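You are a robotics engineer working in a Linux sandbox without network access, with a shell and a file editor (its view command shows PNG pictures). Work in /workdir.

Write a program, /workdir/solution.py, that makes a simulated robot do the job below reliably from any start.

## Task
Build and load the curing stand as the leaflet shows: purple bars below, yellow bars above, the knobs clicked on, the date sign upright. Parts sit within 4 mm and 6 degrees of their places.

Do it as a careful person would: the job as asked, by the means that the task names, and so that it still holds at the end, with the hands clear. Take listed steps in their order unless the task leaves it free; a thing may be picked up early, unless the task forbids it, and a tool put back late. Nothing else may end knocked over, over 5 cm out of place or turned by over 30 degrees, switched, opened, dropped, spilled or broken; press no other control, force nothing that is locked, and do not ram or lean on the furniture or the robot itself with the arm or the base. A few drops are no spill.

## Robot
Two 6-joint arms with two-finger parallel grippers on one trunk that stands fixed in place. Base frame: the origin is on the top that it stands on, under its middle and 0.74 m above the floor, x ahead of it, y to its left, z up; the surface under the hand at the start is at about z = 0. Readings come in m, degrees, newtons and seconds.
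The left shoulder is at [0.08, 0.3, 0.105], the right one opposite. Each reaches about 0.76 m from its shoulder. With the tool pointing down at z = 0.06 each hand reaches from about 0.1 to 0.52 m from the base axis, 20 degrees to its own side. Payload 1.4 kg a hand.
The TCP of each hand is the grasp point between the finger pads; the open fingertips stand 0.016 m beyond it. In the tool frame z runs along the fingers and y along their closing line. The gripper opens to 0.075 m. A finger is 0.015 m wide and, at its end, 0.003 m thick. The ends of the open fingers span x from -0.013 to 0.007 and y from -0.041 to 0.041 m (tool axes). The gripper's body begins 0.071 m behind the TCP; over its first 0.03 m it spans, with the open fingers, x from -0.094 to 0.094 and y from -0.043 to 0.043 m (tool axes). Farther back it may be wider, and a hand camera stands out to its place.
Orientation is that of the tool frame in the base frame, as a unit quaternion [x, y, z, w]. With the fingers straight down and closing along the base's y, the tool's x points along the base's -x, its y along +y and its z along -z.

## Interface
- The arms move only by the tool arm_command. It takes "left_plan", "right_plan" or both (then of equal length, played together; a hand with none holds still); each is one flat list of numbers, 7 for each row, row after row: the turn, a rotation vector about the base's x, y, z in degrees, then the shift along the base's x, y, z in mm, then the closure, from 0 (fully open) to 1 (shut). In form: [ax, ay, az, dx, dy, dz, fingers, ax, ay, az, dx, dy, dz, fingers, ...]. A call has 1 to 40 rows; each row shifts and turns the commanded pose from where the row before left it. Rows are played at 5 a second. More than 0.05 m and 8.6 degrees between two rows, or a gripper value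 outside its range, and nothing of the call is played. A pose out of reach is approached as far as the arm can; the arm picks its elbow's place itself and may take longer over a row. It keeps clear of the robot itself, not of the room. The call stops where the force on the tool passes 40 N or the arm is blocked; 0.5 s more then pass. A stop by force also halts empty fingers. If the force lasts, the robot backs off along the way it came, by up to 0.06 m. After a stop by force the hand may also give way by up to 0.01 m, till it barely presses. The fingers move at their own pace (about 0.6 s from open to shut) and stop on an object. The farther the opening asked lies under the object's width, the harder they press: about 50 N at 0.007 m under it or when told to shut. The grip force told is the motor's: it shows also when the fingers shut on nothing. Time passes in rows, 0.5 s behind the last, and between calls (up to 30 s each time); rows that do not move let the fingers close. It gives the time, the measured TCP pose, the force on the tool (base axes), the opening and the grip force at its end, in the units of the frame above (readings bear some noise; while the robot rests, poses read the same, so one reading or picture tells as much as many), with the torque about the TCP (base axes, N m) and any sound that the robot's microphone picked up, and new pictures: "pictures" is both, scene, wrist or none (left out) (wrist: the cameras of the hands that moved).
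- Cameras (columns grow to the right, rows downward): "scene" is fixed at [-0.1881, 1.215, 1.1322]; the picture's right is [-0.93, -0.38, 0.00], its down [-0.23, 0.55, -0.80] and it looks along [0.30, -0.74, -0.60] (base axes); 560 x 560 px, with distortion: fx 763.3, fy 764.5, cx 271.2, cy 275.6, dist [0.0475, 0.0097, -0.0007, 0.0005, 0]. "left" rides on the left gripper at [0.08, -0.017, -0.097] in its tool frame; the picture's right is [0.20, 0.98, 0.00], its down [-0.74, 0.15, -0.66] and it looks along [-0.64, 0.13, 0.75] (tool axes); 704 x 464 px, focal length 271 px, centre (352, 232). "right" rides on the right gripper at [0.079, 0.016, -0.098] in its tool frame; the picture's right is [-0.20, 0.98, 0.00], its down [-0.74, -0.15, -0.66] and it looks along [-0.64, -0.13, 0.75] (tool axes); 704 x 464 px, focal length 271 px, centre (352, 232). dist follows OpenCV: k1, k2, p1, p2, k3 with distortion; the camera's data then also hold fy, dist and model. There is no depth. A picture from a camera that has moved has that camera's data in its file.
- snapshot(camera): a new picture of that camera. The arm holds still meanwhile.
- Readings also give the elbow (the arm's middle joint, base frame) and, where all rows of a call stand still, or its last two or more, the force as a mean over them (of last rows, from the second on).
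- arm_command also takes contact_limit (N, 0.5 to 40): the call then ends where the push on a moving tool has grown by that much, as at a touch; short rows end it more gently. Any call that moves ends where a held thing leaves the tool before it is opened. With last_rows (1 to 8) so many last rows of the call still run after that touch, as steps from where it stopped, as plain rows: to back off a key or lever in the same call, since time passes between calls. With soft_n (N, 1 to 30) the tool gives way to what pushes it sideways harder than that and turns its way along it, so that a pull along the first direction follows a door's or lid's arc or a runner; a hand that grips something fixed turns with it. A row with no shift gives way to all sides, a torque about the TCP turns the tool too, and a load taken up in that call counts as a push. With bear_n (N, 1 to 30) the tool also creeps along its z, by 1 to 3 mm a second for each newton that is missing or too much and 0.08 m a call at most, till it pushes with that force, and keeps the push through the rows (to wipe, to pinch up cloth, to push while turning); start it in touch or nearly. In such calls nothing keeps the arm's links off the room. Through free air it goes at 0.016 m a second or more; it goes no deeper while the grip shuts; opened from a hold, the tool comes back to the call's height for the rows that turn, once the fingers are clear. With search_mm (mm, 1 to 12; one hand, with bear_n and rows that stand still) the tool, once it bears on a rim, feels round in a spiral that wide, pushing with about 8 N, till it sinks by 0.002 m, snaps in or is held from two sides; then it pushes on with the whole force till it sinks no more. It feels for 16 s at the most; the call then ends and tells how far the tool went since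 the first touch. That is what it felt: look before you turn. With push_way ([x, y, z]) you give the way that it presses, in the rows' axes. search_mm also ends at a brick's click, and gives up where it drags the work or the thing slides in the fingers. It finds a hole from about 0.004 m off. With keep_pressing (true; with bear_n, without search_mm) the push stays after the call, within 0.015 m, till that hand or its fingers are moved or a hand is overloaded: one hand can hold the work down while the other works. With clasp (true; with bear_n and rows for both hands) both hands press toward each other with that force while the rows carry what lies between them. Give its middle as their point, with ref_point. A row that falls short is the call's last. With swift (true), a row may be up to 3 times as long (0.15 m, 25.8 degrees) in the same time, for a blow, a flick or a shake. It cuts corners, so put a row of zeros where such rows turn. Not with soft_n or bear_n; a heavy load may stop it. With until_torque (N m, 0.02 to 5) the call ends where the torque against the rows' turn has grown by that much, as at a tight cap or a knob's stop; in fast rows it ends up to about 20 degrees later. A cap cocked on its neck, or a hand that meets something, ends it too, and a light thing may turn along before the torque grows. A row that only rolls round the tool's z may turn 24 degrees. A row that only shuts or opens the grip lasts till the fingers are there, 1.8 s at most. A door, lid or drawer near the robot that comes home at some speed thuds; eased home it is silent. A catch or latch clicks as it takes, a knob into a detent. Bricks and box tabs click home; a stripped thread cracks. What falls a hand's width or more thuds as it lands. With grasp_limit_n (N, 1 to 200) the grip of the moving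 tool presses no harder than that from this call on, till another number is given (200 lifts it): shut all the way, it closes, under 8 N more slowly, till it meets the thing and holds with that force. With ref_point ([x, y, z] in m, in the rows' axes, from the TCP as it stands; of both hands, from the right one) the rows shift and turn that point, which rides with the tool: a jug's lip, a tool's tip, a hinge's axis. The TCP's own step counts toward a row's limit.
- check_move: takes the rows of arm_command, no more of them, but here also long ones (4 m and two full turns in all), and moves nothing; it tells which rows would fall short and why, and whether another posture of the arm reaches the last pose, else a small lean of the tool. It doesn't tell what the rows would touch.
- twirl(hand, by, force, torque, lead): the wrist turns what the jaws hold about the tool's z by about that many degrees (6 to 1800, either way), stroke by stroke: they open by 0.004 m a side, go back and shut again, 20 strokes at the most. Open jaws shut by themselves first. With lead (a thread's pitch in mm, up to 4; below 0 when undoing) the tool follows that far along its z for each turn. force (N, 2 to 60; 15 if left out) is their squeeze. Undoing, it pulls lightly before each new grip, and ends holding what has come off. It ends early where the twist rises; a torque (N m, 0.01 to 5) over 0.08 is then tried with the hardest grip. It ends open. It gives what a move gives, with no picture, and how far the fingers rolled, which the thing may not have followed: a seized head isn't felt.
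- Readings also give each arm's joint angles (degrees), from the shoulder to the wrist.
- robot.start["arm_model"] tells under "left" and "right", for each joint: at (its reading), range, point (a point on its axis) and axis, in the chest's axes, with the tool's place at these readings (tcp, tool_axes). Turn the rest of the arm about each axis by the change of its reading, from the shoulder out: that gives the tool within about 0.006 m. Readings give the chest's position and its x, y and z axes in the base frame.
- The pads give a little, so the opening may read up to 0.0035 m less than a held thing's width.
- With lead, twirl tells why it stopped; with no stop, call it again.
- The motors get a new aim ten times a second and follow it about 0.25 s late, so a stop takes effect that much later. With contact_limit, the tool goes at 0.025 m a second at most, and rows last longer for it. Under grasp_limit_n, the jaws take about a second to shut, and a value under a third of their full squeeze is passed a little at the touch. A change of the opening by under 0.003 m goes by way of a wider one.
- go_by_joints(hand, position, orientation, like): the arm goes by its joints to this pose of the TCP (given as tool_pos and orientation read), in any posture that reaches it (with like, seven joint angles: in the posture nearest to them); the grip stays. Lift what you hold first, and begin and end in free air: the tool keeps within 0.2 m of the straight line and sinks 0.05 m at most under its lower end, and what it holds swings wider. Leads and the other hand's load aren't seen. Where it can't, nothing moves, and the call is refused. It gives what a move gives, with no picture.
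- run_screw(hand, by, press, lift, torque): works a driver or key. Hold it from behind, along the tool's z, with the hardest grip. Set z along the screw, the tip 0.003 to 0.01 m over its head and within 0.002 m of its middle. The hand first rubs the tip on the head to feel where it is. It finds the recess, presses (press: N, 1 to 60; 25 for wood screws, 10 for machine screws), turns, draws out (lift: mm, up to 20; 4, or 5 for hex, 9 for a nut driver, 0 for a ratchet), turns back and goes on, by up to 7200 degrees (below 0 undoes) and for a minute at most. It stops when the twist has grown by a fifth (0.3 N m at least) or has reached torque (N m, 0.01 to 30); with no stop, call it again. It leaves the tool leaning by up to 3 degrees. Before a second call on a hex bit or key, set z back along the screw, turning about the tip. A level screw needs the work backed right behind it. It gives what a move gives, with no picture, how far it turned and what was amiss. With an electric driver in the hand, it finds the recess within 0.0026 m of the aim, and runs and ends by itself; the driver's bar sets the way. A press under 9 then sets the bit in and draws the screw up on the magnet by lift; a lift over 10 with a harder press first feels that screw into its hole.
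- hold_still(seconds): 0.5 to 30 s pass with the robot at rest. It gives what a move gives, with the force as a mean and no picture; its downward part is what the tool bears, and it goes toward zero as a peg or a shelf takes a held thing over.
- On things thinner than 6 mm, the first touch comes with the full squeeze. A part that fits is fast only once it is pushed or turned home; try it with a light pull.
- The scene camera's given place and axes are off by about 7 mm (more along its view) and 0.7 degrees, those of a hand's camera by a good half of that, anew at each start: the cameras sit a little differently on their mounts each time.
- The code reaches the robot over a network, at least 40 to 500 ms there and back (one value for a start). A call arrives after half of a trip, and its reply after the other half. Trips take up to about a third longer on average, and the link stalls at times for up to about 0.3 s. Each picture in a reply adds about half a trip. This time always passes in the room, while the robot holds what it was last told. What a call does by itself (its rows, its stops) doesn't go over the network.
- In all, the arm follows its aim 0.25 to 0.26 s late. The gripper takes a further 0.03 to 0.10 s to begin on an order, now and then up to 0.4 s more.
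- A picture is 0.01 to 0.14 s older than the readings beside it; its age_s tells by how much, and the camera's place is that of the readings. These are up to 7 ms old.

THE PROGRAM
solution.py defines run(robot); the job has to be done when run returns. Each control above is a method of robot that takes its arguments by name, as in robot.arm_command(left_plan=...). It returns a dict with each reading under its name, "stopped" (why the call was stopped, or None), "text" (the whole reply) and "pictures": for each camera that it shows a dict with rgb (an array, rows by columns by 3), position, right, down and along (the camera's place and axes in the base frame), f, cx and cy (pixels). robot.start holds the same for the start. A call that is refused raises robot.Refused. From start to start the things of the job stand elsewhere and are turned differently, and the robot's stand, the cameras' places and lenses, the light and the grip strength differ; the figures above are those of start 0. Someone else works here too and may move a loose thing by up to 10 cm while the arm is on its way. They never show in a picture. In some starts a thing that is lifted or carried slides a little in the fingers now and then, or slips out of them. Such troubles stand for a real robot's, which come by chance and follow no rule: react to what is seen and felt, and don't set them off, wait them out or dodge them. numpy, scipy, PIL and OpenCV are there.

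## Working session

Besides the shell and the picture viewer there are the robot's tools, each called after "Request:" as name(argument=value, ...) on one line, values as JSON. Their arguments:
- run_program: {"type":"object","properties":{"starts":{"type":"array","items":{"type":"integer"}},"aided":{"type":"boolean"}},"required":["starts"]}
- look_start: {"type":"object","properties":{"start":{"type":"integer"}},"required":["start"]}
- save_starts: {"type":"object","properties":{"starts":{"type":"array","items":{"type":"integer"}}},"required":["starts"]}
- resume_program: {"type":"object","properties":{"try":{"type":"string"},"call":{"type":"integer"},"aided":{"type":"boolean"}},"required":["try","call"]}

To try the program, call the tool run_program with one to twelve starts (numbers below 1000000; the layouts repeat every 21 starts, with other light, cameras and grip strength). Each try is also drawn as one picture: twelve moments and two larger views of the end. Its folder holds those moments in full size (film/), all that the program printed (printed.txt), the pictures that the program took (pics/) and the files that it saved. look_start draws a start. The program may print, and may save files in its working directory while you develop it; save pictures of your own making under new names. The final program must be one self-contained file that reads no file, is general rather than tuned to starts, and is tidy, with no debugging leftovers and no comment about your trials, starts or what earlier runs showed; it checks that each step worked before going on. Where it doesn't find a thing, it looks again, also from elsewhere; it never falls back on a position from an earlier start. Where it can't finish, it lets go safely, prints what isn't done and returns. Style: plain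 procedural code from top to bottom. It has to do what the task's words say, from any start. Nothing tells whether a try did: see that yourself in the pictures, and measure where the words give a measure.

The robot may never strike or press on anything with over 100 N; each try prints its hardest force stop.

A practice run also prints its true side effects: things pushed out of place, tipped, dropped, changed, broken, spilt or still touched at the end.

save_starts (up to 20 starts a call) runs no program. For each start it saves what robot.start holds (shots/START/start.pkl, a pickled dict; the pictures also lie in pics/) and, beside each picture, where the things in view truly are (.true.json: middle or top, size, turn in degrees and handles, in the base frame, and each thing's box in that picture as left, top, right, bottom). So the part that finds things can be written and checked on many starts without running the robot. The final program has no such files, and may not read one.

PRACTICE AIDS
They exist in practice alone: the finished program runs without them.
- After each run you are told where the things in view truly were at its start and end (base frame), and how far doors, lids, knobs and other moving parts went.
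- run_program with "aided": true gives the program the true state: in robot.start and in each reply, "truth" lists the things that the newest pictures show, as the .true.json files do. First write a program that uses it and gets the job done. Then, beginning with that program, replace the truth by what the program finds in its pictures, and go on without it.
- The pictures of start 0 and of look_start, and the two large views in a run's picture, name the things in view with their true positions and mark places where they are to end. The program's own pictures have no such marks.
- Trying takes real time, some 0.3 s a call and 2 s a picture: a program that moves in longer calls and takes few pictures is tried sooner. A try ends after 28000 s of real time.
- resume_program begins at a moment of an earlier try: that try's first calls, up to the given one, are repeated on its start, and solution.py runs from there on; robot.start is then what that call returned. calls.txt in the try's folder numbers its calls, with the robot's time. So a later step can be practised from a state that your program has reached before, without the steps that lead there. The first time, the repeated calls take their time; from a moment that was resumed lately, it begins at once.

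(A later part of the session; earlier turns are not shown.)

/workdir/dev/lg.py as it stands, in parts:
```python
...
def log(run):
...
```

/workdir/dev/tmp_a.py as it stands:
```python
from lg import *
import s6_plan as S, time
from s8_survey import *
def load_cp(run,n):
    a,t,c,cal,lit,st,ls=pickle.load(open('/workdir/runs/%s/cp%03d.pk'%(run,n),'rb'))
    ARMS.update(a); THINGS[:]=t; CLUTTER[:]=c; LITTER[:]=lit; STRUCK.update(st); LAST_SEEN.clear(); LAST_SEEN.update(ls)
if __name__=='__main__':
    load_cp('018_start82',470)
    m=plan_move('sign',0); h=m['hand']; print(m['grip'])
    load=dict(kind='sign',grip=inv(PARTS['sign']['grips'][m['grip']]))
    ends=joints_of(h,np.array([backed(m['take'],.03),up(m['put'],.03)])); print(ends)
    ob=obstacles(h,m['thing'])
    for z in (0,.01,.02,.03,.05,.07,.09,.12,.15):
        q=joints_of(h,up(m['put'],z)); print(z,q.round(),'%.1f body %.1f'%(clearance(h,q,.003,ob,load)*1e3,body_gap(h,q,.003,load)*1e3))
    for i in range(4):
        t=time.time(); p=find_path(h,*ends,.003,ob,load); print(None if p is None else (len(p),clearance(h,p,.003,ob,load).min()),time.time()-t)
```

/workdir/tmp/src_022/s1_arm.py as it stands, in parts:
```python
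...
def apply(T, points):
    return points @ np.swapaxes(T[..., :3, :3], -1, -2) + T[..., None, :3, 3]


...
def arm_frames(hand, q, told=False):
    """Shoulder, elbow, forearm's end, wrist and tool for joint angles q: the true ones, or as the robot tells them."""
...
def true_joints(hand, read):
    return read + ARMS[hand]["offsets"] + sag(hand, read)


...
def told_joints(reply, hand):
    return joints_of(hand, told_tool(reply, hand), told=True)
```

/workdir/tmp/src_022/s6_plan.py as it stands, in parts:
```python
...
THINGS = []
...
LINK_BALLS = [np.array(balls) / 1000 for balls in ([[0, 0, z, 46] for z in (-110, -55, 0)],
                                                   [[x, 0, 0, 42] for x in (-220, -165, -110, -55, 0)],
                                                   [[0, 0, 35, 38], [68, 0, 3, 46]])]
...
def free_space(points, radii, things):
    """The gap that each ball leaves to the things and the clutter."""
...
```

Request:
run_program(starts=[106,108,116,114,107,110,111,112,113,118])

```text
start 106: the program ran to its end; ended at 2578 s after 669 calls; force stops 0; side effects: none; picture: runs/022_start106/film.png
truly, at the start (base frame, m): curing stand base middle [0.304, -0.123, 0.013], turned -93.0 degrees; slatted deck middle [0.455, -0.12, 0.009], turned -90.0 degrees; corner post middle [0.39, -0.352, 0.069], turned -92.0 degrees; corner post middle [0.388, -0.402, 0.069], turned -92.0 degrees; corner post middle [0.386, -0.452, 0.069], turned -92.0 degrees; corner post middle [0.385, -0.502, 0.069], turned -92.0 degrees; new lavender soap bar middle [0.102, 0.092, 0.03], turned 104.0 degrees; new lavender soap bar middle [0.24, 0.118, 0.03], turned -176.0 degrees; new lavender soap bar middle [0.4, 0.117, 0.03],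 turned 11.0 degrees; new lavender soap bar middle [0.371, 0.307, 0.03], turned 169.0 degrees; new calendula soap bar middle [0.18, -0.364, 0.03], turned -53.0 degrees; new calendula soap bar middle [0.11, -0.19, 0.03], turned 126.0 degrees; new calendula soap bar middle [0.593, -0.267, 0.03], turned -46.0 degrees; new calendula soap bar middle [0.121, -0.528, 0.03], turned 43.0 degrees; date sign middle [0.291, 0.196, 0.031], turned -83.0 degrees; post knob middle [0.18, -0.035, 0.011], turned -93.0 degrees
truly, at the end (base frame, m): curing stand base middle [0.304, -0.123, 0.013], turned -93.0 degrees; slatted deck middle [0.318, -0.124, 0.117], turned -92.0 degrees; corner post middle [0.353, -0.248, 0.069], turned -72.0 degrees; corner post middle [0.283, 0.0, 0.069], turned -32.0 degrees; corner post middle [0.272, -0.244, 0.069], turned -51.0 degrees; new lavender soap bar middle [0.317, -0.147, 0.05], turned -3.0 degrees; new lavender soap bar middle [0.315, -0.195, 0.05], turned 177.0 degrees; new lavender soap bar middle [0.32, -0.1, 0.05], turned -2.0 degrees; new lavender soap bar middle [0.321, -0.051, 0.05], turned 178.0 degrees; new calendula soap bar middle [0.316, -0.148, 0.15], turned -2.0 degrees; new calendula soap bar middle [0.322, -0.053, 0.15], turned -3.0 degrees; new calendula soap bar middle [0.319, -0.1, 0.15], turned -2.0 degrees; new calendula soap bar middle [0.315, -0.195, 0.15], turned 178.0 degrees; date sign middle [0.244, -0.121, 0.031], turned -93.0 degrees; post knob middle [0.283, 0.0, 0.132], turned -78.0 degrees; post knob middle [0.272, -0.244, 0.132], turned -119.0 degrees
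] [-0.09  1.09 -0.06] doubt [0.67 0.15 0.22] 
The stand is built and loaded.
                                                                                                                                                                                                                                                                                                                                                                                                                                                                                                                                                                                                                                                                                                                                                                                                                                                                                                                                                                                                                                                                                                                                                                                                                                                                                                                                                                                                                                                                                                                                                                                                                                                                                                                                                                                                                                                                                                                                                                                                                                                                                                                                                                                                                                                                                                                                                                                                                   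                                                                             real 3648 s, cpu 393 s

start 108: the program ran to its end; ended at 2471 s after 669 calls; force stops 0; side effects: none; picture: runs/022_start108/film.png
truly, at the start (base frame, m): curing stand base middle [0.169, 0.027, 0.013], turned -102.0 degrees; slatted deck middle [0.455, 0.03, 0.009], turned -90.0 degrees; corner post middle [0.394, -0.154, 0.069], turned -93.0 degrees; corner post middle [0.391, -0.204, 0.069], turned -93.0 degrees; corner post middle [0.388, -0.254, 0.069], turned -93.0 degrees; corner post middle [0.385, -0.304, 0.069], turned -93.0 degrees; new lavender soap bar middle [0.319, 0.217, 0.03], turned 8.0 degrees; new lavender soap bar middle [0.319, 0.293, 0.03], turned 50.0 degrees; new lavender soap bar middle [0.329, 0.09, 0.03], turned 109.0 degrees; new lavender soap bar middle [0.186, 0.366, 0.03], turned -10.0 degrees; new calendula soap bar middle [0.582, -0.138, 0.03], turned 150.0 degrees; new calendula soap bar middle [0.348, -0.065, 0.03], turned 72.0 degrees; new calendula soap bar middle [0.256, -0.238, 0.03], turned -27.0 degrees; new calendula soap bar middle [0.28, -0.159, 0.03], turned 4.0 degrees; date sign middle [0.317, 0.418, 0.031], turned -107.0 degrees; post knob middle [0.591, 0.004, 0.011], turned 113.0 degrees
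truly, at the end (base frame, m): curing stand base middle [0.169, 0.028, 0.013], turned -102.0 degrees; slatted deck middle [0.183, 0.025, 0.117], turned -102.0 degrees; corner post middle [0.247, 0.136, 0.069], turned -79.0 degrees; corner post middle [0.167, 0.152, 0.069], turned -41.0 degrees; corner post middle [0.118, -0.087, 0.069], turned -1.0 degrees; corner post middle [0.198, -0.103, 0.069], turned -42.0 degrees; new lavender soap bar middle [0.198, 0.095, 0.05], turned -12.0 degrees; new lavender soap bar middle [0.167, -0.045, 0.05], turned -11.0 degrees; new lavender soap bar middle [0.186, 0.049, 0.05], turned 168.0 degrees; new lavender soap bar middle [0.177, 0.002, 0.05], turned -12.0 degrees; new calendula soap bar middle [0.178, 0.002, 0.15], turned 168.0 degrees; new calendula soap bar middle [0.197, 0.095, 0.15], turned 168.0 degrees; new calendula soap bar middle [0.167, -0.045, 0.15], turned -12.0 degrees; new calendula soap bar middle [0.188, 0.048, 0.15], turned -11.0 degrees; date sign middle [0.111, 0.04, 0.031], turned 78.0 degrees; post knob middle [0.118, -0.087, 0.132], turned 174.0 degrees
.54] [0.45 0.18 0.41] doubt [0.78 0.39 0.62] 
The stand is built and loaded.
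                                                                                                                                                                                                                                                                                                                                                                                                                                                                                                                                                                                                                                                                                                                                                                                                                                                                                                                                                                                                                                                                                                                                                                                                                                                                                                                                                                                                                                                                                                                                                                                                                                                                                                                                                                                                                                                                                                                                                                                                                                                                                                                                                                                                                                                                                                                                                                                                                                                                                                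real 3319 s, cpu 234 s

start 116: the program ran to its end; ended at 2073 s after 653 calls; force stops 0; side effects: none; picture: runs/022_start116/film.png
truly, at the start (base frame, m): curing stand base middle [0.211, 0.331, 0.013], turned -96.0 degrees; slatted deck middle [0.398, 0.306, 0.009], turned -91.0 degrees; corner post middle [0.362, 0.096, 0.069], turned -104.0 degrees; corner post middle [0.337, -0.001, 0.069], turned -104.0 degrees; corner post middle [0.324, -0.049, 0.069], turned -104.0 degrees; new lavender soap bar middle [0.138, 0.568, 0.03], turned -167.0 degrees; new lavender soap bar middle [0.242, 0.591, 0.03], turned -57.0 degrees; new lavender soap bar middle [-0.013, 0.522, 0.03], turned -80.0 degrees; new lavender soap bar middle [0.339, 0.562, 0.03], turned -99.0 degrees; new calendula soap bar middle [0.188, -0.076, 0.03], turned -21.0 degrees; new calendula soap bar middle [0.108, 0.085, 0.03], turned -27.0 degrees; new calendula soap bar middle [0.131, 0.003, 0.03], turned 14.0 degrees; new calendula soap bar middle [0.574, 0.139, 0.03], turned -121.0 degrees; date sign middle [0.28, 0.708, 0.031], turned -82.0 degrees; post knob middle [0.415, 0.526, 0.011], turned 123.0 degrees; post knob middle [0.386, 0.641, 0.011], turned -171.0 degrees
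truly, at the end (base frame, m): curing stand base middle [0.24, 0.358, 0.013], turned -96.0 degrees; slatted deck middle [0.256, 0.356, 0.117], turned 84.0 degrees; corner post middle [0.227, 0.482, 0.069], turned -36.0 degrees; corner post middle [0.309, 0.472, 0.069], turned -55.0 degrees; corner post middle [0.201, 0.239, 0.069], turned -56.0 degrees; new lavender soap bar middle [0.261, 0.427, 0.05], turned 174.0 degrees; new lavender soap bar middle [0.256, 0.379, 0.05], turned 174.0 degrees; new lavender soap bar middle [0.245, 0.285, 0.05], turned 174.0 degrees; new lavender soap bar middle [0.251, 0.332, 0.05], turned 174.0 degrees; new calendula soap bar middle [0.252, 0.334, 0.15], turned -6.0 degrees; new calendula soap bar middle [0.258, 0.381, 0.15], turned -6.0 degrees; new calendula soap bar middle [0.246, 0.284, 0.15], turned 174.0 degrees; new calendula soap bar middle [0.265, 0.427, 0.15], turned 174.0 degrees; date sign middle [0.182, 0.364, 0.031], turned -96.0 degrees; post knob middle [0.227, 0.482, 0.132], turned -148.0 degrees; post knob middle [0.309, 0.472, 0.132], turned 38.0 degrees
] [-1.42  0.7  -3.76] doubt [0.72 1.27 0.46] 
The stand is built and loaded.
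                                                                                                                                                                                                                                                                                                                                                                                                                                                                                                                                                                                                                                                                                                                                                                                                                                                                                                                                                                                                                                                                                                                                                                                                                                                                                                                                                                                                                                                                                                                                                                                                                                                                                                                                                                                                                                                                                                                                                                                                                                                                                                                                                                                                                                                                                                                                                                                                                                                                                                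real 2997 s, cpu 195 s

start 114: the program ran to its end; ended at 1931 s after 539 calls; force stops 0; side effects: none; picture: runs/022_start114/film.png
truly, at the start (base frame, m): curing stand base middle [0.312, -0.211, 0.013], turned -88.0 degrees; slatted deck middle [0.455, -0.22, 0.009], turned -90.0 degrees; corner post middle [0.405, -0.457, 0.069], turned -90.0 degrees; corner post middle [0.406, -0.507, 0.069], turned -90.0 degrees; corner post middle [0.406, -0.557, 0.069], turned -90.0 degrees; corner post middle [0.406, -0.607, 0.069], turned -90.0 degrees; new lavender soap bar middle [0.272, -0.027, 0.03], turned 9.0 degrees; new lavender soap bar middle [0.273, 0.022, 0.03], turned 0.0 degrees; new lavender soap bar middle [0.161, -0.155, 0.03], turned 78.0 degrees; new lavender soap bar middle [0.302, 0.124, 0.03], turned -131.0 degrees; new calendula soap bar middle [0.618, -0.394, 0.03], turned 85.0 degrees; new calendula soap bar middle [0.59, -0.273, 0.03], turned 168.0 degrees; new calendula soap bar middle [0.183, -0.478, 0.03], turned -163.0 degrees; new calendula soap bar middle [0.241, -0.577, 0.03], turned -96.0 degrees; date sign middle [0.479, 0.016, 0.031], turned -76.0 degrees; post knob middle [0.415, -0.007, 0.011], turned 9.0 degrees
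truly, at the end (base frame, m): curing stand base middle [0.311, -0.212, 0.013], turned -89.0 degrees; slatted deck middle [0.325, -0.211, 0.117], turned 92.0 degrees; corner post middle [0.288, -0.334, 0.069], turned -89.0 degrees; corner post middle [0.37, -0.332, 0.069], turned -89.0 degrees; corner post middle [0.363, -0.088, 0.069], turned -48.0 degrees; corner post middle [0.281, -0.091, 0.069], turned 14.0 degrees; new lavender soap bar middle [0.327, -0.187, 0.05], turned 1.0 degrees; new lavender soap bar middle [0.325, -0.236, 0.05], turned 1.0 degrees; new lavender soap bar middle [0.322, -0.14, 0.05], turned 2.0 degrees; new lavender soap bar middle [0.329, -0.284, 0.05], turned -178.0 degrees; new calendula soap bar middle [0.322, -0.138, 0.15], turned -178.0 degrees; new calendula soap bar middle [0.325, -0.282, 0.15], turned -178.0 degrees; new calendula soap bar middle [0.324, -0.236, 0.15], turned -179.0 degrees; new calendula soap bar middle [0.325, -0.187, 0.15], turned 2.0 degrees; date sign middle [0.253, -0.214, 0.031], turned -89.0 degrees; post knob middle [0.281, -0.091, 0.132], turned 64.0 degrees
] [-0.38  3.35 -0.8 ] doubt [0.84 0.25 0.44] 
The stand is built and loaded.
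                                                                                                                                                                                                                                                                                                                                                                                                                                                                                                                                                                                                                                                                                                                                                                                                                                                                                                                                                                                                                                                                                                                                                                                                                                                                                                                                                                                                                                                                                                                                                                                                                                                                                                                                                                                                                                                                                                                                                                                                                                                                                                                                                                                                                                                                                                                                                                                                                                                                                                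real 2720 s, cpu 146 s

start 107: the program ran to its end; ended at 1963 s after 614 calls; force stops 0; side effects: none; picture: runs/022_start107/film.png
truly, at the start (base frame, m): curing stand base middle [0.301, 0.176, 0.013], turned -87.0 degrees; slatted deck middle [0.455, 0.18, 0.009], turned -90.0 degrees; corner post middle [0.409, -0.049, 0.069], turned -95.0 degrees; corner post middle [0.404, -0.099, 0.069], turned -95.0 degrees; corner post middle [0.4, -0.149, 0.069], turned -95.0 degrees; corner post middle [0.395, -0.199, 0.069], turned -95.0 degrees; new lavender soap bar middle [0.271, 0.372, 0.03], turned -9.0 degrees; new lavender soap bar middle [0.418, 0.393, 0.03], turned -127.0 degrees; new lavender soap bar middle [0.229, 0.437, 0.03], turned 13.0 degrees; new lavender soap bar middle [0.176, 0.538, 0.03], turned -109.0 degrees; new calendula soap bar middle [0.111, 0.038, 0.03], turned -5.0 degrees; new calendula soap bar middle [0.507, -0.025, 0.03], turned -83.0 degrees; new calendula soap bar middle [0.141, -0.131, 0.03], turned -24.0 degrees; new calendula soap bar middle [0.258, -0.159, 0.03], turned 117.0 degrees; date sign middle [0.328, 0.469, 0.031], turned -73.0 degrees; post knob middle [0.446, 0.558, 0.011], turned 133.0 degrees
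truly, at the end (base frame, m): curing stand base middle [0.301, 0.176, 0.013], turned -87.0 degrees; slatted deck middle [0.316, 0.178, 0.117], turned -87.0 degrees; corner post middle [0.351, 0.301, 0.069], turned -67.0 degrees; corner post middle [0.269, 0.297, 0.069], turned -47.0 degrees; corner post middle [0.363, 0.057, 0.069], turned -67.0 degrees; new lavender soap bar middle [0.312, 0.249, 0.05], turned 3.0 degrees; new lavender soap bar middle [0.318, 0.106, 0.05], turned -177.0 degrees; new lavender soap bar middle [0.316, 0.154, 0.05], turned 3.0 degrees; new lavender soap bar middle [0.313, 0.201, 0.05], turned -177.0 degrees; new calendula soap bar middle [0.314, 0.202, 0.15], turned -178.0 degrees; new calendula soap bar middle [0.317, 0.107, 0.15], turned 3.0 degrees; new calendula soap bar middle [0.318, 0.154, 0.15], turned 3.0 degrees; new calendula soap bar middle [0.312, 0.25, 0.15], turned -177.0 degrees; date sign middle [0.243, 0.174, 0.031], turned -87.0 degrees; post knob middle [0.351, 0.301, 0.132], turned 49.0 degrees; post knob middle [0.363, 0.057, 0.132], turned 2.0 degrees
] [-0.17  0.41 -0.36] doubt [0.74 0.24 0.27] 
The stand is built and loaded.
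                                                                                                                                                                                                                                                                                                                                                                                                                                                                                                                                                                                                                                                                                                                                                                                                                                                                                                                                                                                                                                                                                                                                                                                                                                                                                                                                                                                                                                                                                                                                                                                                                                                                                                                                                                                                                                                                                                                                                                                                                                                                                                                                                                                                                                                                                                                                                                                                                                                                                                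real 2766 s, cpu 169 s

start 110: the simulator could not run this start; take another

start 111: the simulator could not run this start; take another

start 112: the program ran to its end; ended at 2326 s after 664 calls; force stops 0; side effects: none; picture: runs/022_start112/film.png
truly, at the start (base frame, m): curing stand base middle [0.312, -0.078, 0.013], turned -90.0 degrees; slatted deck middle [0.455, -0.07, 0.009], turned -90.0 degrees; corner post middle [0.411, -0.282, 0.069], turned -97.0 degrees; corner post middle [0.405, -0.331, 0.069], turned -97.0 degrees; corner post middle [0.398, -0.381, 0.069], turned -97.0 degrees; corner post middle [0.392, -0.43, 0.069], turned -97.0 degrees; new lavender soap bar middle [0.176, 0.018, 0.03], turned 1.0 degrees; new lavender soap bar middle [0.29, 0.161, 0.03], turned 9.0 degrees; new lavender soap bar middle [0.08, 0.005, 0.03], turned -98.0 degrees; new lavender soap bar middle [0.211, 0.39, 0.03], turned 68.0 degrees; new calendula soap bar middle [0.301, -0.357, 0.03], turned 78.0 degrees; new calendula soap bar middle [0.23, -0.303, 0.03], turned -64.0 degrees; new calendula soap bar middle [0.218, -0.474, 0.03], turned -3.0 degrees; new calendula soap bar middle [0.512, -0.368, 0.03], turned 174.0 degrees; date sign middle [0.407, 0.214, 0.031], turned -109.0 degrees; post knob middle [0.493, 0.242, 0.011], turned -76.0 degrees
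truly, at the end (base frame, m): curing stand base middle [0.312, -0.078, 0.013], turned -90.0 degrees; slatted deck middle [0.327, -0.078, 0.117], turned -90.0 degrees; corner post middle [0.284, -0.199, 0.069], turned -113.0 degrees; corner post middle [0.368, 0.044, 0.069], turned -30.0 degrees; corner post middle [0.366, -0.201, 0.069], turned -31.0 degrees; new lavender soap bar middle [0.326, -0.15, 0.05], turned 0.0 degrees; new lavender soap bar middle [0.327, -0.005, 0.05], turned 0.0 degrees; new lavender soap bar middle [0.327, -0.101, 0.05], turned 0.0 degrees; new lavender soap bar middle [0.325, -0.053, 0.05], turned 0.0 degrees; new calendula soap bar middle [0.328, -0.055, 0.15], turned -1.0 degrees; new calendula soap bar middle [0.327, -0.151, 0.15], turned -1.0 degrees; new calendula soap bar middle [0.327, -0.102, 0.15], turned 0.0 degrees; new calendula soap bar middle [0.329, -0.007, 0.15], turned 179.0 degrees; date sign middle [0.253, -0.078, 0.031], turned 90.0 degrees; post knob middle [0.284, -0.199, 0.132], turned -127.0 degrees; post knob middle [0.366, -0.201, 0.132], turned 34.0 degrees
.58] [0.15 1.13 0.94] doubt [0.92 0.2  0.17] 
The stand is built and loaded.
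                                                                                                                                                                                                                                                                                                                                                                                                                                                                                                                                                                                                                                                                                                                                                                                                                                                                                                                                                                                                                                                                                                                                                                                                                                                                                                                                                                                                                                                                                                                                                                                                                                                                                                                                                                                                                                                                                                                                                                                                                                                                                                                                                                                                                                                                                                                                                                                                                                                                                                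real 3195 s, cpu 224 s

start 113: the program ran to its end; ended at 2119 s after 626 calls; force stops 0; side effects: none; picture: runs/022_start113/film.png
truly, at the start (base frame, m): curing stand base middle [0.307, 0.184, 0.013], turned -91.0 degrees; slatted deck middle [0.455, 0.18, 0.009], turned -90.0 degrees; corner post middle [0.4, -0.01, 0.069], turned -90.0 degrees; corner post middle [0.4, -0.06, 0.069], turned -90.0 degrees; corner post middle [0.4, -0.11, 0.069], turned -90.0 degrees; corner post middle [0.4, -0.16, 0.069], turned -90.0 degrees; new lavender soap bar middle [0.304, 0.351, 0.03], turned 2.0 degrees; new lavender soap bar middle [0.177, 0.388, 0.03], turned 4.0 degrees; new lavender soap bar middle [0.13, 0.513, 0.03], turned 66.0 degrees; new lavender soap bar middle [0.418, 0.395, 0.03], turned -74.0 degrees; new calendula soap bar middle [0.621, 0.06, 0.03], turned 29.0 degrees; new calendula soap bar middle [0.307, -0.054, 0.03], turned -7.0 degrees; new calendula soap bar middle [0.181, 0.103, 0.03], turned -79.0 degrees; new calendula soap bar middle [0.111, -0.041, 0.03], turned 141.0 degrees; date sign middle [0.44, 0.529, 0.031], turned -88.0 degrees; post knob middle [0.467, 0.597, 0.011], turned 69.0 degrees
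truly, at the end (base frame, m): curing stand base middle [0.307, 0.184, 0.013], turned -91.0 degrees; slatted deck middle [0.321, 0.184, 0.117], turned -91.0 degrees; corner post middle [0.361, 0.062, 0.069], turned -73.0 degrees; corner post middle [0.279, 0.063, 0.069], turned -51.0 degrees; new lavender soap bar middle [0.321, 0.257, 0.05], turned -1.0 degrees; new lavender soap bar middle [0.318, 0.112, 0.05], turned 0.0 degrees; new lavender soap bar middle [0.32, 0.208, 0.05], turned 0.0 degrees; new lavender soap bar middle [0.32, 0.161, 0.05], turned 0.0 degrees; new calendula soap bar middle [0.596, 0.07, 0.03], turned 30.0 degrees; new calendula soap bar middle [0.322, 0.16, 0.15], turned -1.0 degrees; new calendula soap bar middle [0.319, 0.111, 0.15], turned 0.0 degrees; date sign middle [0.44, 0.529, 0.031], turned -88.0 degrees; post knob middle [0.361, 0.062, 0.132], turned -39.0 degrees; post knob middle [0.281, 0.306, 0.132], turned -107.0 degrees; post knob middle [0.279, 0.063, 0.132], turned -11.0 degrees; post holder middle [0.397, -0.085, 0.01], turned -90.0 degrees
 out of reach
Trouble: a pose is out of reach
Not done: 1 x yellow, 1 x sign
                                                                                                                                                                                                                                                                                                                                                                                                                                                                                                                                                                                                                                                                                                                                                                                                                                                                                                                                                                                                                                                                                                                                                                                                                                                               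                                                                                                                                                                                                                                                                                                                                                                                                                                                                                                                                                                                                                                                                                                                                                                                                                                                                                                                                                                                                                                                                                                                                                                                                                                 real 2909 s, cpu 182 s

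start 118: the program ran to its end; ended at 1793 s after 545 calls; force stops 0; side effects: none; picture: runs/022_start118/film.png
truly, at the start (base frame, m): curing stand base middle [0.313, -0.033, 0.013], turned 90.0 degrees; slatted deck middle [0.455, -0.12, 0.009], turned -90.0 degrees; corner post middle [0.4, -0.309, 0.069], turned -89.0 degrees; corner post middle [0.4, -0.36, 0.069], turned -90.0 degrees; corner post middle [0.4, -0.41, 0.069], turned -90.0 degrees; corner post middle [0.4, -0.46, 0.069], turned -90.0 degrees; new lavender soap bar middle [0.36, 0.296, 0.03], turned -165.0 degrees; new lavender soap bar middle [0.464, 0.126, 0.03], turned 82.0 degrees; new lavender soap bar middle [0.145, 0.08, 0.03], turned 93.0 degrees; new lavender soap bar middle [0.203, 0.231, 0.03], turned -23.0 degrees; new calendula soap bar middle [0.303, -0.515, 0.03], turned 134.0 degrees; new calendula soap bar middle [0.274, -0.333, 0.03], turned -55.0 degrees; new calendula soap bar middle [0.559, -0.233, 0.03], turned 67.0 degrees; new calendula soap bar middle [0.156, -0.418, 0.03], turned 86.0 degrees; date sign middle [0.4, 0.185, 0.031], turned -83.0 degrees; post knob middle [0.097, 0.165, 0.011], turned 166.0 degrees
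truly, at the end (base frame, m): curing stand base middle [0.313, -0.033, 0.013], turned 90.0 degrees; slatted deck middle [0.299, -0.033, 0.117], turned -90.0 degrees; corner post middle [0.339, -0.156, 0.069], turned -50.0 degrees; corner post middle [0.256, -0.155, 0.069], turned -49.0 degrees; corner post middle [0.259, 0.09, 0.069], turned -10.0 degrees; corner post middle [0.34, 0.089, 0.069], turned -31.0 degrees; new lavender soap bar middle [0.299, 0.039, 0.05], turned 179.0 degrees; new lavender soap bar middle [0.3, -0.009, 0.05], turned 180.0 degrees; new lavender soap bar middle [0.298, -0.056, 0.05], turned 180.0 degrees; new lavender soap bar middle [0.298, -0.104, 0.05], turned 180.0 degrees; new calendula soap bar middle [0.299, -0.107, 0.15], turned 179.0 degrees; new calendula soap bar middle [0.3, -0.011, 0.15], turned 0.0 degrees; new calendula soap bar middle [0.298, 0.039, 0.15], turned -1.0 degrees; new calendula soap bar middle [0.298, -0.058, 0.15], turned 180.0 degrees; date sign middle [0.373, -0.033, 0.031], turned -90.0 degrees; post knob middle [0.256, -0.155, 0.132], turned 139.0 degrees
.91] [0.9  0.51 0.35] doubt [0.29 1.38 0.7 ] 
The stand is built and loaded.
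                                                                                                                                                                                                                                                                                                                                                                                                                                                                                                                                                                                                                                                                                                                                                                                                                                                                                                                                                                                                                                                                                                                                                                                                                                                                                                                                                                                                                                                                                                                                                                                                                                                                                                                                                                                                                                                                                                                                                                                                                                                                                                                                                                                                                                                                                                                                                                                                                                                                                                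real 2650 s, cpu 147 s
```

```bash
cd /workdir/runs; grep -nE "Trouble|heard|stopped|REFUSED|Traceback|yellow (left|right)" 022_start113/printed.txt | cut -c1-200; echo; awk '/yellow (left|right)/{n++} n>=4' 022_start113/printed.txt | cut -c1-230 | head -70
```

```text
207:Trouble: the knob part is not where it was
229:[427] yellow left grip 5 place 0 15.5 [ 0.3  -0.05  0.03] yellow
245:[450] yellow left grip 4 place 2 15.3 [0.17 0.1  0.03] yellow
261:[473] yellow right grip 14 place 3 12.5 [ 0.1  -0.04  0.03] yellow
278:[502] yellow left grip 63 place 1 9.9 [0.62 0.06 0.03] yellow
281:Trouble: the hand does not get round the yellow part
285:[561] yellow left grip 64 place 1 11.0 [0.62 0.06 0.03] yellow
286:  [565] stopped: stopped in row 3 (left hand): the arm was blocked (upper arm on something outside); the commanded pose is now the measured one
287:Trouble: the left arm was stopped: stopped in row 3 (left hand): the arm was blocked (upper arm on something outside); the commanded pose is now the measured one
291:[608] yellow left grip 64 place 1 11.7 [0.61 0.06 0.03] yellow
296:  [621] stopped: stopped in row 7 (left hand): the arm was blocked (upper arm on something outside); the commanded pose is now the measured one
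297:Trouble: the left arm was stopped: stopped in row 7 (left hand): the arm was blocked (upper arm on something outside); the commanded pose is now the measured one
298:  [622] stopped: stopped in row 1 (left hand): the arm was blocked (upper arm on something outside); the commanded pose is now the measured one
299:Trouble: the left arm was stopped: stopped in row 1 (left hand): the arm was blocked (upper arm on something outside); the commanded pose is now the measured one
300:  [624] stopped: stopped in row 35 (left hand): the arm was blocked; the commanded pose is now the measured one
301:  [626] heard: thud
302:Trouble: a pose is out of reach
303:Trouble: a pose is out of reach
304:Trouble: a pose is out of reach
305:Trouble: a pose is out of reach
306:Trouble: a pose is out of reach
307:Trouble: a pose is out of reach

[502] yellow left grip 63 place 1 9.9 [0.62 0.06 0.03] yellow
[510]   target open 75 0.96 134 [1.44 0.6  0.75] [ 0.1  -0.01  0.22] doubt [0.19 0.07 0.16] 
[515]   settle 3 [-1.65  1.4  -5.34] [0.4 0.5 0.1] droop [ 0.07 -0.64  1.16 -0.44  0.12  0.11] q [ 31.  52.  50.  43. 117.  41.]
Trouble: the hand does not get round the yellow part
[561]   follow base 0.86 0.86 [-0.74  0.91  0.01]
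[561]   follow rack 0.77 0.77 [ 0.72 -1.24 -0.  ]
[561]   follow holder 0.87 0.87 [ 0.58 -0.47  0.  ]
[561] yellow left grip 64 place 1 11.0 [0.62 0.06 0.03] yellow
  [565] stopped: stopped in row 3 (left hand): the arm was blocked (upper arm on something outside); the commanded pose is now the measured one
Trouble: the left arm was stopped: stopped in row 3 (left hand): the arm was blocked (upper arm on something outside); the commanded pose is now the measured one
[608]   follow base 0.84 0.84 [-0.07 -0.3   0.01]
[608]   follow rack 0.86 0.86 [-0.71 -0.57 -0.  ]
[608]   follow holder 0.87 0.87 [-0.11 -0.48 -0.  ]
[608] yellow left grip 64 place 1 11.7 [0.61 0.06 0.03] yellow
[613]   target open 75 0.96 117 [ 0.22 -1.61 -0.14] [0.33 0.27 0.83] doubt [0.29 0.2  0.12] 
[618]   settle 3 [ 0.07 -1.05  2.08] [-0.28 -0.32 -0.14] droop [ 0.08 -1.36  2.38 -1.23 -0.05  0.01] q [ 36.  58.  45.  48. 134.  58.]
[619]   shut 0.0245 [0.52 1.01 0.77]
[620]   ease 0.0 0.0 [-2.66  0.46 -8.7 ] [ 0.32  1.6  -0.45] F [ 0.6 -0.9 -1.5] 
  [621] stopped: stopped in row 7 (left hand): the arm was blocked (upper arm on something outside); the commanded pose is now the measured one
Trouble: the left arm was stopped: stopped in row 7 (left hand): the arm was blocked (upper arm on something outside); the commanded pose is now the measured one
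  [622] stopped: stopped in row 1 (left hand): the arm was blocked (upper arm on something outside); the commanded pose is now the measured one
Trouble: the left arm was stopped: stopped in row 1 (left hand): the arm was blocked (upper arm on something outside); the commanded pose is now the measured one
  [624] stopped: stopped in row 35 (left hand): the arm was blocked; the commanded pose is now the measured one
  [626] heard: thud
Trouble: a pose is out of reach
Trouble: a pose is out of reach
Trouble: a pose is out of reach
Trouble: a pose is out of reach
Trouble: a pose is out of reach
Trouble: a pose is out of reach
Not done: 1 x yellow, 1 x sign
                                                                                                                                                                                                                                      
```

```bash
cd /workdir/runs; for r in 106 108 116 114 107 112 118; do echo "== $r"; grep -E "Trouble|heard:|stopped|REFUSED|Traceback|upright|check sign|guide|found|nudge|place None|reach " 022_start$r/printed.txt | cut -c1-190; done
```

```text
== 106
[485]   reach right hand would fall short: row 11 (row 11: the arm would meet the robot's body; short by 0.009 m and 2.0 degrees; another posture of the arm reaches the last pose)
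[486] yellow right grip 10 place None 10.1 [ 0.11 -0.19  0.03] yellow
[488]   reach right hand would fall short: row 10, 11 (row 10: the arm would meet the robot's body; short by 0.012 m and 1.0 degrees; another posture of the arm reaches the last pose)
[489] yellow right grip 70 place None 10.0 [ 0.11 -0.19  0.03] yellow
[491]   reach right hand would fall short: row 11 (row 11: the arm would meet the robot's body; short by 0.011 m and 2.0 degrees; another posture of the arm reaches the last pose)
[492] yellow right grip 71 place None 9.6 [ 0.11 -0.19  0.03] yellow
[494]   reach right hand would fall short: row 10, 11 (row 10: the arm would meet the robot's body; short by 0.008 m and 1.0 degrees; another posture of the arm reaches the last pose)
[495] yellow right grip 58 place None 9.4 [ 0.11 -0.19  0.03] yellow
[497]   reach right hand would fall short: row 10, 11, 12 (row 10: the arm would meet the robot's body; short by 0.011 m and 2.0 degrees; no clear posture reaches the last pose from here; it
[498] yellow right grip 69 place None 8.9 [ 0.11 -0.19  0.03] yellow
[500]   reach right hand would fall short: row 11 (row 11: the arm would meet the robot's body; short by 0.006 m and 1.0 degrees; another posture of the arm reaches the last pose)
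[501] yellow right grip 57 place None 8.7 [ 0.11 -0.19  0.03] yellow
[503]   reach right hand would fall short: row 10, 11, 12 (row 10: the arm would meet the robot's body; short by 0.013 m and 3.0 degrees; no clear posture reaches the last pose from here; it
[505] yellow right grip 68 place None 8.3 [ 0.11 -0.19  0.03] yellow
[507]   reach right hand would fall short: row 11 (row 11: the arm would meet the robot's body; short by 0.006 m and 1.0 degrees; another posture of the arm reaches the last pose)
[508] yellow right grip 10 place None 16.5 [ 0.11 -0.19  0.03] nudge
[515]   nudge 0.98 122 [ 2.25 -0.53  0.  ] [ 58.87 -78.35   0.  ] 
[569]   found yellow [ 144.52 -274.21   29.6 ] [-0.  0.  1.] 
[569] yellow right grip 67 place None 11.1 [ 0.14 -0.27  0.03] yellow
[651]   guide [ 6.98 -1.1   0.91] [ 0.85 -4.76 -0.11]
[657]   upright 0.81 39 [ 0.31 -0.33  0.26] [0.32 0.84 0.09] 
[658]   check sign 0.88 vs 0.91 37 [-0.12 -0.78 -0.77] [0.73 0.64 0.15] doubt [0.58 1.04 0.9 ] 
[664]   check sign 0.91 vs 0.91 52 [ 0.41 -0.94  0.51] [-0.09  1.09 -0.06] doubt [0.67 0.15 0.22] 
== 108
  [79] stopped: stopped in row 1 (left hand): the held thing left the tool; the commanded pose is now the measured one
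Trouble: the left arm was stopped: stopped in row 1 (left hand): the held thing left the tool; the commanded pose is now the measured one
[125]   found purple [312.46 299.27  30.25] [ 0.01  0.   -1.  ] 
[526] yellow right grip 6 place None 14.1 [ 0.58 -0.13  0.03] yellow
[606]   guide [ 6.29 -1.14 -0.82] [-0.99 -4.77 -0.02]
[612]   upright 0.88 46 [-0.13  0.25 -0.54] [-0.89  0.31  0.1 ] 
[613]   check sign 0.87 vs 0.86 45 [ 0.66 -0.26 -1.07] [ 0.23  0.6  -0.12] doubt [0.32 1.18 0.73] 
Trouble: the left arm finds no way
[662]   check sign 0.92 vs 0.93 51 [ 1.77  0.17 -1.54] [0.45 0.18 0.41] doubt [0.78 0.39 0.62] 
== 116
[46] base left grip 3 place None 14.7 [0.23 0.33 0.  ] base
  [131] stopped: stopped in row 14 (left hand): the held thing left the tool; the commanded pose is now the measured one
Trouble: the left arm was stopped: stopped in row 14 (left hand): the held thing left the tool; the commanded pose is now the measured one
[177]   found purple [140.06 584.55  30.82] [-0.03  0.    1.  ] 
[635]   guide [ 5.64 -1.96  2.08] [ 0.06 -4.56 -0.01]
[641]   upright 0.89 48 [ 0.18  0.3  -0.77] [-0.59 -0.12 -0.03] 
[642]   check sign 0.87 vs 0.92 46 [ 0.99  0.45 -1.49] [-0.4   0.22  0.  ] doubt [0.35 0.95 0.84] 
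[648]   check sign 0.81 vs 0.74 51 [-0.59  0.76 -0.04] [-1.42  0.7  -3.76] doubt [0.72 1.27 0.46] 
== 114
[521]   guide [ 9.24 -2.93 -0.18] [ 2.09 -5.05  0.55]
[527]   upright 0.85 49 [0.03 0.13 0.21] [-2.56 -0.03  0.02] 
[528]   check sign 0.66 vs 0.80 50 [-0.17 -0.13 -0.04] [-1.2   2.49  0.31] doubt [0.48 1.24 0.64] 
[534]   check sign 0.96 vs 0.96 51 [ 0.79 -0.27 -0.03] [-0.38  3.35 -0.8 ] doubt [0.84 0.25 0.44] 
== 107
Trouble: the hand does not get round the post part
[600]   guide [ 6.6  -1.01  1.98] [ 1.07 -4.93  0.27]
[606]   upright 0.68 40 [-0.02 -0.02 -0.23] [-0.02 -1.45 -0.14] 
[607]   check sign 0.66 vs 0.69 39 [ 0.3   0.31 -0.71] [-0.67 -0.1  -0.07] doubt [0.85 0.86 1.17] 
[609]   check sign 0.84 vs 0.90 48 [ 1.77 -0.05 -0.67] [-0.17  0.41 -0.36] doubt [0.74 0.24 0.27] 
== 112
  [406] stopped: stopped in row 12 (right hand): the held thing left the tool; the commanded pose is now the measured one
Trouble: the right arm was stopped: stopped in row 12 (right hand): the held thing left the tool; the commanded pose is now the measured one
[452]   found yellow [ 489.45 -373.67   29.67] [0.01 0.   1.  ] 
  [462] stopped: stopped in row 13 (right hand): the held thing left the tool; the commanded pose is now the measured one
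Trouble: the right arm was stopped: stopped in row 13 (right hand): the held thing left the tool; the commanded pose is now the measured one
[509]   found yellow [ 473.96 -364.39   31.56] [0.01 0.01 1.  ] 
[649]   guide [ 5.57 -2.75  2.43] [ 1.06 -4.81  0.46]
[655]   upright 0.87 44 [-0.18  0.28 -0.2 ] [-1.12  1.16 -0.03] 
[656]   check sign 0.83 vs 0.85 44 [ 0.11 -0.2  -0.32] [ 0.99  0.52 -0.02] doubt [0.59 1.09 1.03] 
[659]   check sign 0.92 vs 0.96 48 [ 1.03 -0.14 -1.58] [0.15 1.13 0.94] doubt [0.92 0.2  0.17] 
== 118
[532]   guide [-7.19 -1.86  1.39] [ 1.46  1.97 -0.45]
[538]   upright 0.87 54 [ 0.14  0.28 -0.57] [1.45 0.24 0.38] 
[539]   check sign 0.91 vs 0.87 51 [-0.77  0.4  -0.03] [0.23 1.09 0.31] doubt [0.21 1.23 0.65] 
[541]   check sign 0.73 vs 0.73 39 [ 0.09 -0.13 -0.91] [0.9  0.51 0.35] doubt [0.29 1.38 0.7 ] 
```

View /workdir/runs/022_start113/film.png

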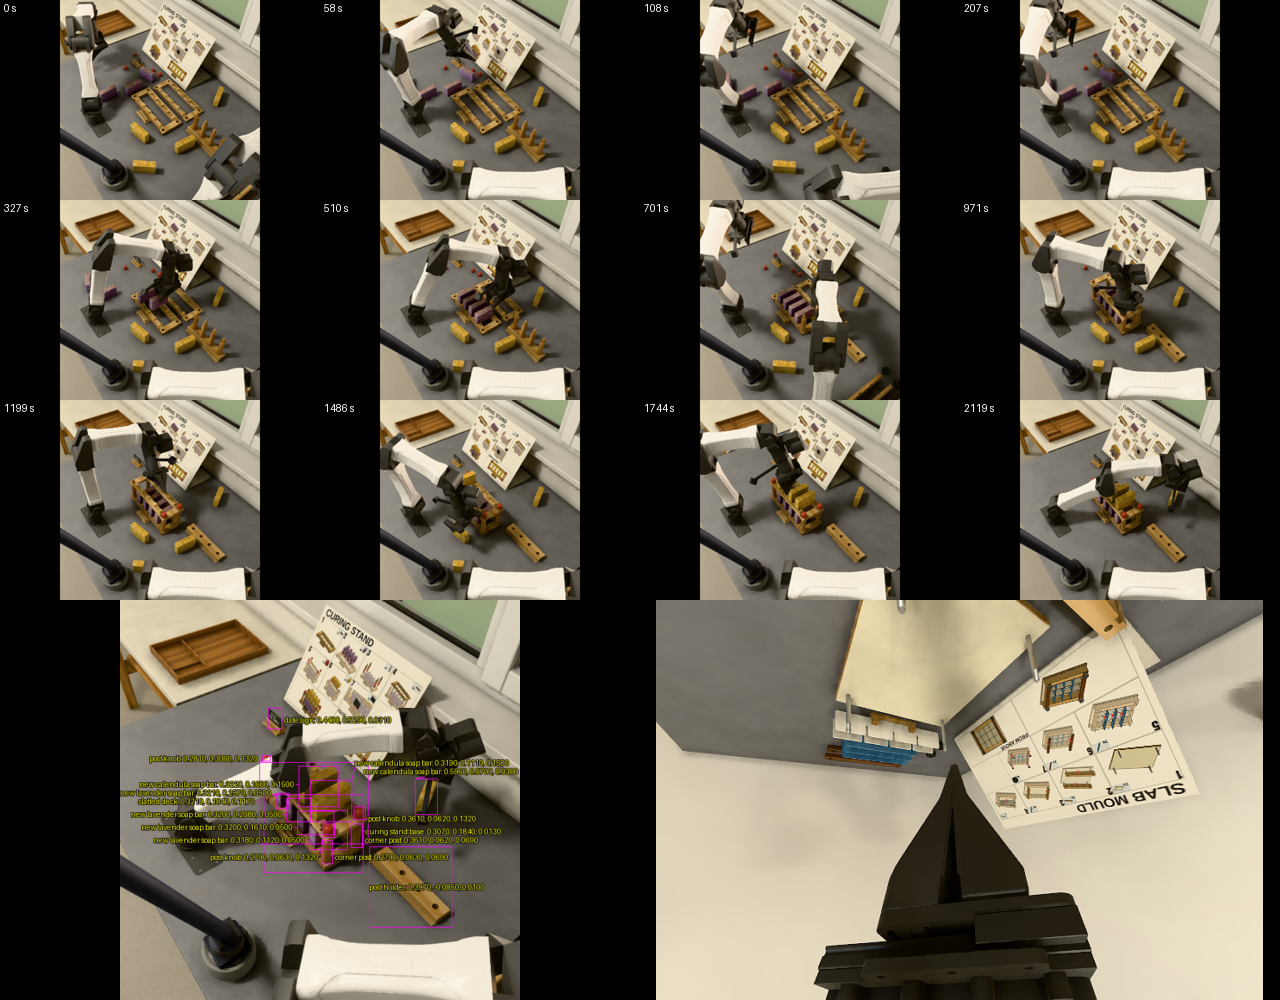

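```bash
cd /workdir/dev; export OMP_NUM_THREADS=1 OPENBLAS_NUM_THREADS=1; ls ../runs/022_start113/film; cat > t_p.py <<'E'
from tmp_a import *
L=log('022_start113'); load_cp('022_start113',608)
for n in (510,511,512,515,562,563,564,565,613,614,618,620,621,622,623,624,625,626):
    nm,kw,r,_=L[n]
    if 'left_tool_pos' not in r: continue
    q=true_joints('left',told_joints(r,'left')); F=arm_frames('left',q)
    g=[[round(1e3*free_space(apply(f,b[:,:3]),b[:,3],THINGS)[i]) for i in range(len(b))] for f,b in zip(F[1:],LINK_BALLS)]
    print(n,np.round(r['left_joint angles']),'elbow',F[1][:3,3]*1e3,g,np.round(r['left_ft_force']),len(kw.get('left_plan',[]))//7)
for t in THINGS:
    if t['kind'] in('yellow','knob','leaflet'): print(t['kind'],t['T'][:3,3]*1e3)
print(L[621][2]['text'][:500])
E
python t_p.py; python - <<'E'
import cv2,glob
f=sorted(glob.glob('/workdir/runs/022_start113/film/*'))
im=[cv2.imread(x) for x in f if x.endswith('png')]
print([ (x.split('/')[-1],i.shape) for x,i in zip(f,im)][-4:])
E
```

```text
00_0s.png
01_58s.png
02_108s.png
03_207s.png
04_327s.png
05_510s.png
06_701s.png
07_971s.png
08_1199s.png
09_1486s.png
10_1744s.png
11_2119s.png
510 [ 31.  56.   0.  33.  58. 117.  41.] elbow [269.09 172.94 247.51] [[36, 14, 22], [40, 40, 40, 40, 40], [40, 40]] [-1.  1. -0.] 1
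511 [ 31.  54.   0.  49.  45. 117.  41.] elbow [263.08 176.34 257.43] [[40, 23, 33], [40, 40, 40, 40, 40], [40, 40]] [ 2. -0. -0.] 7
512 [ 31.  53.   0.  50.  44. 117.  41.] elbow [261.36 177.39 260.16] [[40, 26, 35], [40, 40, 40, 40, 40], [40, 40]] [ 1. -0. -0.] 17
515 [ 31.  52.   0.  50.  43. 118.  41.] elbow [259.07 178.39 263.4 ] [[40, 29, 39], [40, 40, 40, 40, 40], [40, 40]] [-0. -0. -1.] 17
564 [ 36.  56.   0.  25.  63. 132.  56.] elbow [257.13 158.75 250.6 ] [[40, 19, 26], [40, 40, 40, 40, 40], [40, 40]] [-4.  4.  0.] 40
565 [ 36.  56.   0.  24.  64. 133.  57.] elbow [258.8  157.88 247.82] [[40, 16, 23], [40, 40, 40, 40, 40], [40, 40]] [-2.  2.  0.] 3
613 [ 36.  58.   0.  30.  59. 133.  56.] elbow [261.93 155.56 241.79] [[40, 11, 17], [40, 40, 40, 40, 40], [40, 40]] [-2.  1.  0.] 1
614 [ 36.  59.   0.  41.  51. 134.  58.] elbow [263.88 152.54 236.28] [[40, 7, 11], [40, 40, 40, 40, 40], [40, 40]] [ 1. -0.  1.] 9
618 [ 36.  58.   0.  45.  48. 134.  58.] elbow [260.59 154.54 242.55] [[40, 12, 18], [40, 40, 40, 40, 40], [40, 40]] [0. 1. 0.] 17
620 [ 36.  58.   0.  41.  52. 133.  57.] elbow [261.8  153.9  240.38] [[40, 10, 16], [40, 40, 40, 40, 40], [40, 40]] [ 1. -1. -2.] 16
621 [ 36.  56.   0.  10.  72. 133.  55.] elbow [252.33 162.2  258.9 ] [[40, 26, 35], [40, 40, 40, 40, 40], [40, 40]] [-5.  2. 13.] 7
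622 [ 36.  60.   0.   7.  79. 133.  55.] elbow [252.29 161.66 258.52] [[40, 26, 35], [40, 40, 40, 40, 40], [40, 40]] [ 0.  0. -2.] 2
623 [ 36.  61.   0.  10.  78. 132.  55.] elbow [258.05 157.41 248.32] [[40, 17, 24], [40, 40, 40, 40, 40], [40, 40]] [ 0. -1. -4.] 2
624 [ 36.  66.   0.   1.  81. 132.  57.] elbow [252.08 161.44 258.57] [[40, 26, 35], [40, 40, 40, 40, 40], [40, 40]] [-1. -0. -2.] 35
625 [ 36.  64.   0.  10.  78. 132.  57.] elbow [265.5  151.7  233.19] [[40, 4, 8], [40, 40, 40, 40, 40], [40, 40]] [-0.  0. -2.] 2
626 [ 36.  62.   0.  12.  75. 132.  57.] elbow [264.58 152.94 235.71] [[40, 6, 11], [40, 40, 40, 40, 40], [40, 40]] [0. 0. 0.] 3
leaflet [525.2  413.52   0.  ]
leaflet [ 512.83 -665.97   -0.  ]
knob [355.25 304.56 120.89]
knob [353.18  60.57 120.3 ]
knob [271.18  61.27 120.23]
yellow [613.57  59.44  29.96]
yellow [312.98 158.85 149.7 ]
yellow [313.8  254.84 149.93]
yellow [312.57 110.85 149.59]
knob [273.25 305.26 120.81]
t: 2099.7
left_tool_pos: [0.5714, 0.041, 0.2204]
left_orientation: [-0.275, 0.838, 0.008, 0.472]
left_ft_force: [-4.6, 2.5, 13.1]
left_ft_torque: [-0.36, 0.19, -0.09]
left_gripper_width: 0.0245
left_grip_force: 53.3
left_joint angles: [35.5, 56.5, 0.0, 10.1, 72.4, 132.8, 55.1]
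left_elbow: [0.255, 0.1601, 0.251]
right_tool_pos: [0.2269, -0.4682, 0.2783]
right_orientation: [0.361, 0.877, -0.123, 0.292]
right_ft_force: [0.1, 0.2, 0.6]
right_ft_torque: [-0.01, -0.02, -0.01]
right_gripper_width: 0.0

[('08_1199s.png', (400, 640, 3)), ('09_1486s.png', (400, 640, 3)), ('10_1744s.png', (400, 640, 3)), ('11_2119s.png', (400, 640, 3))]
```

```bash
cd /workdir/dev; export OMP_NUM_THREADS=1 OPENBLAS_NUM_THREADS=1; cat > t_p.py <<'E'
from tmp_a import *
a=cv2.imread('../runs/022_start113/film/11_2119s.png'); b=cv2.imread('../runs/022_start113/film.png')
ims=[cv2.resize(a[60:300,120:480],None,fx=3,fy=3,interpolation=cv2.INTER_CUBIC)]
cv2.imwrite('../tmp/m.png',ims[0])
E
python t_p.py; grep -n "yellow \(left\|right\)" ../runs/016_start50/printed.txt ../runs/0*_start71/printed.txt ../runs/0*_start92/printed.txt 2>/dev/null | cut -c1-150; grep -l "upper arm\|forearm on" ../runs/*/printed.txt
```

```text
../runs/016_start50/printed.txt:220:[395] yellow left grip 5 place 0 15.6 [ 0.3  -0.05  0.03]
../runs/016_start50/printed.txt:237:[422] yellow left grip 4 place 2 15.3 [0.17 0.1  0.03]
../runs/016_start50/printed.txt:253:[447] yellow right grip 21 place 3 13.0 [ 0.1  -0.04  0.03]
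../runs/016_start50/printed.txt:270:[478] yellow left grip 24 place 1 12.6 [0.61 0.06 0.03]
../runs/016_start50/printed.txt:291:[549] yellow left grip 5 place 1 14.9 [0.31 0.21 0.15]
../runs/015_start51/printed.txt
../runs/022_start113/printed.txt
```

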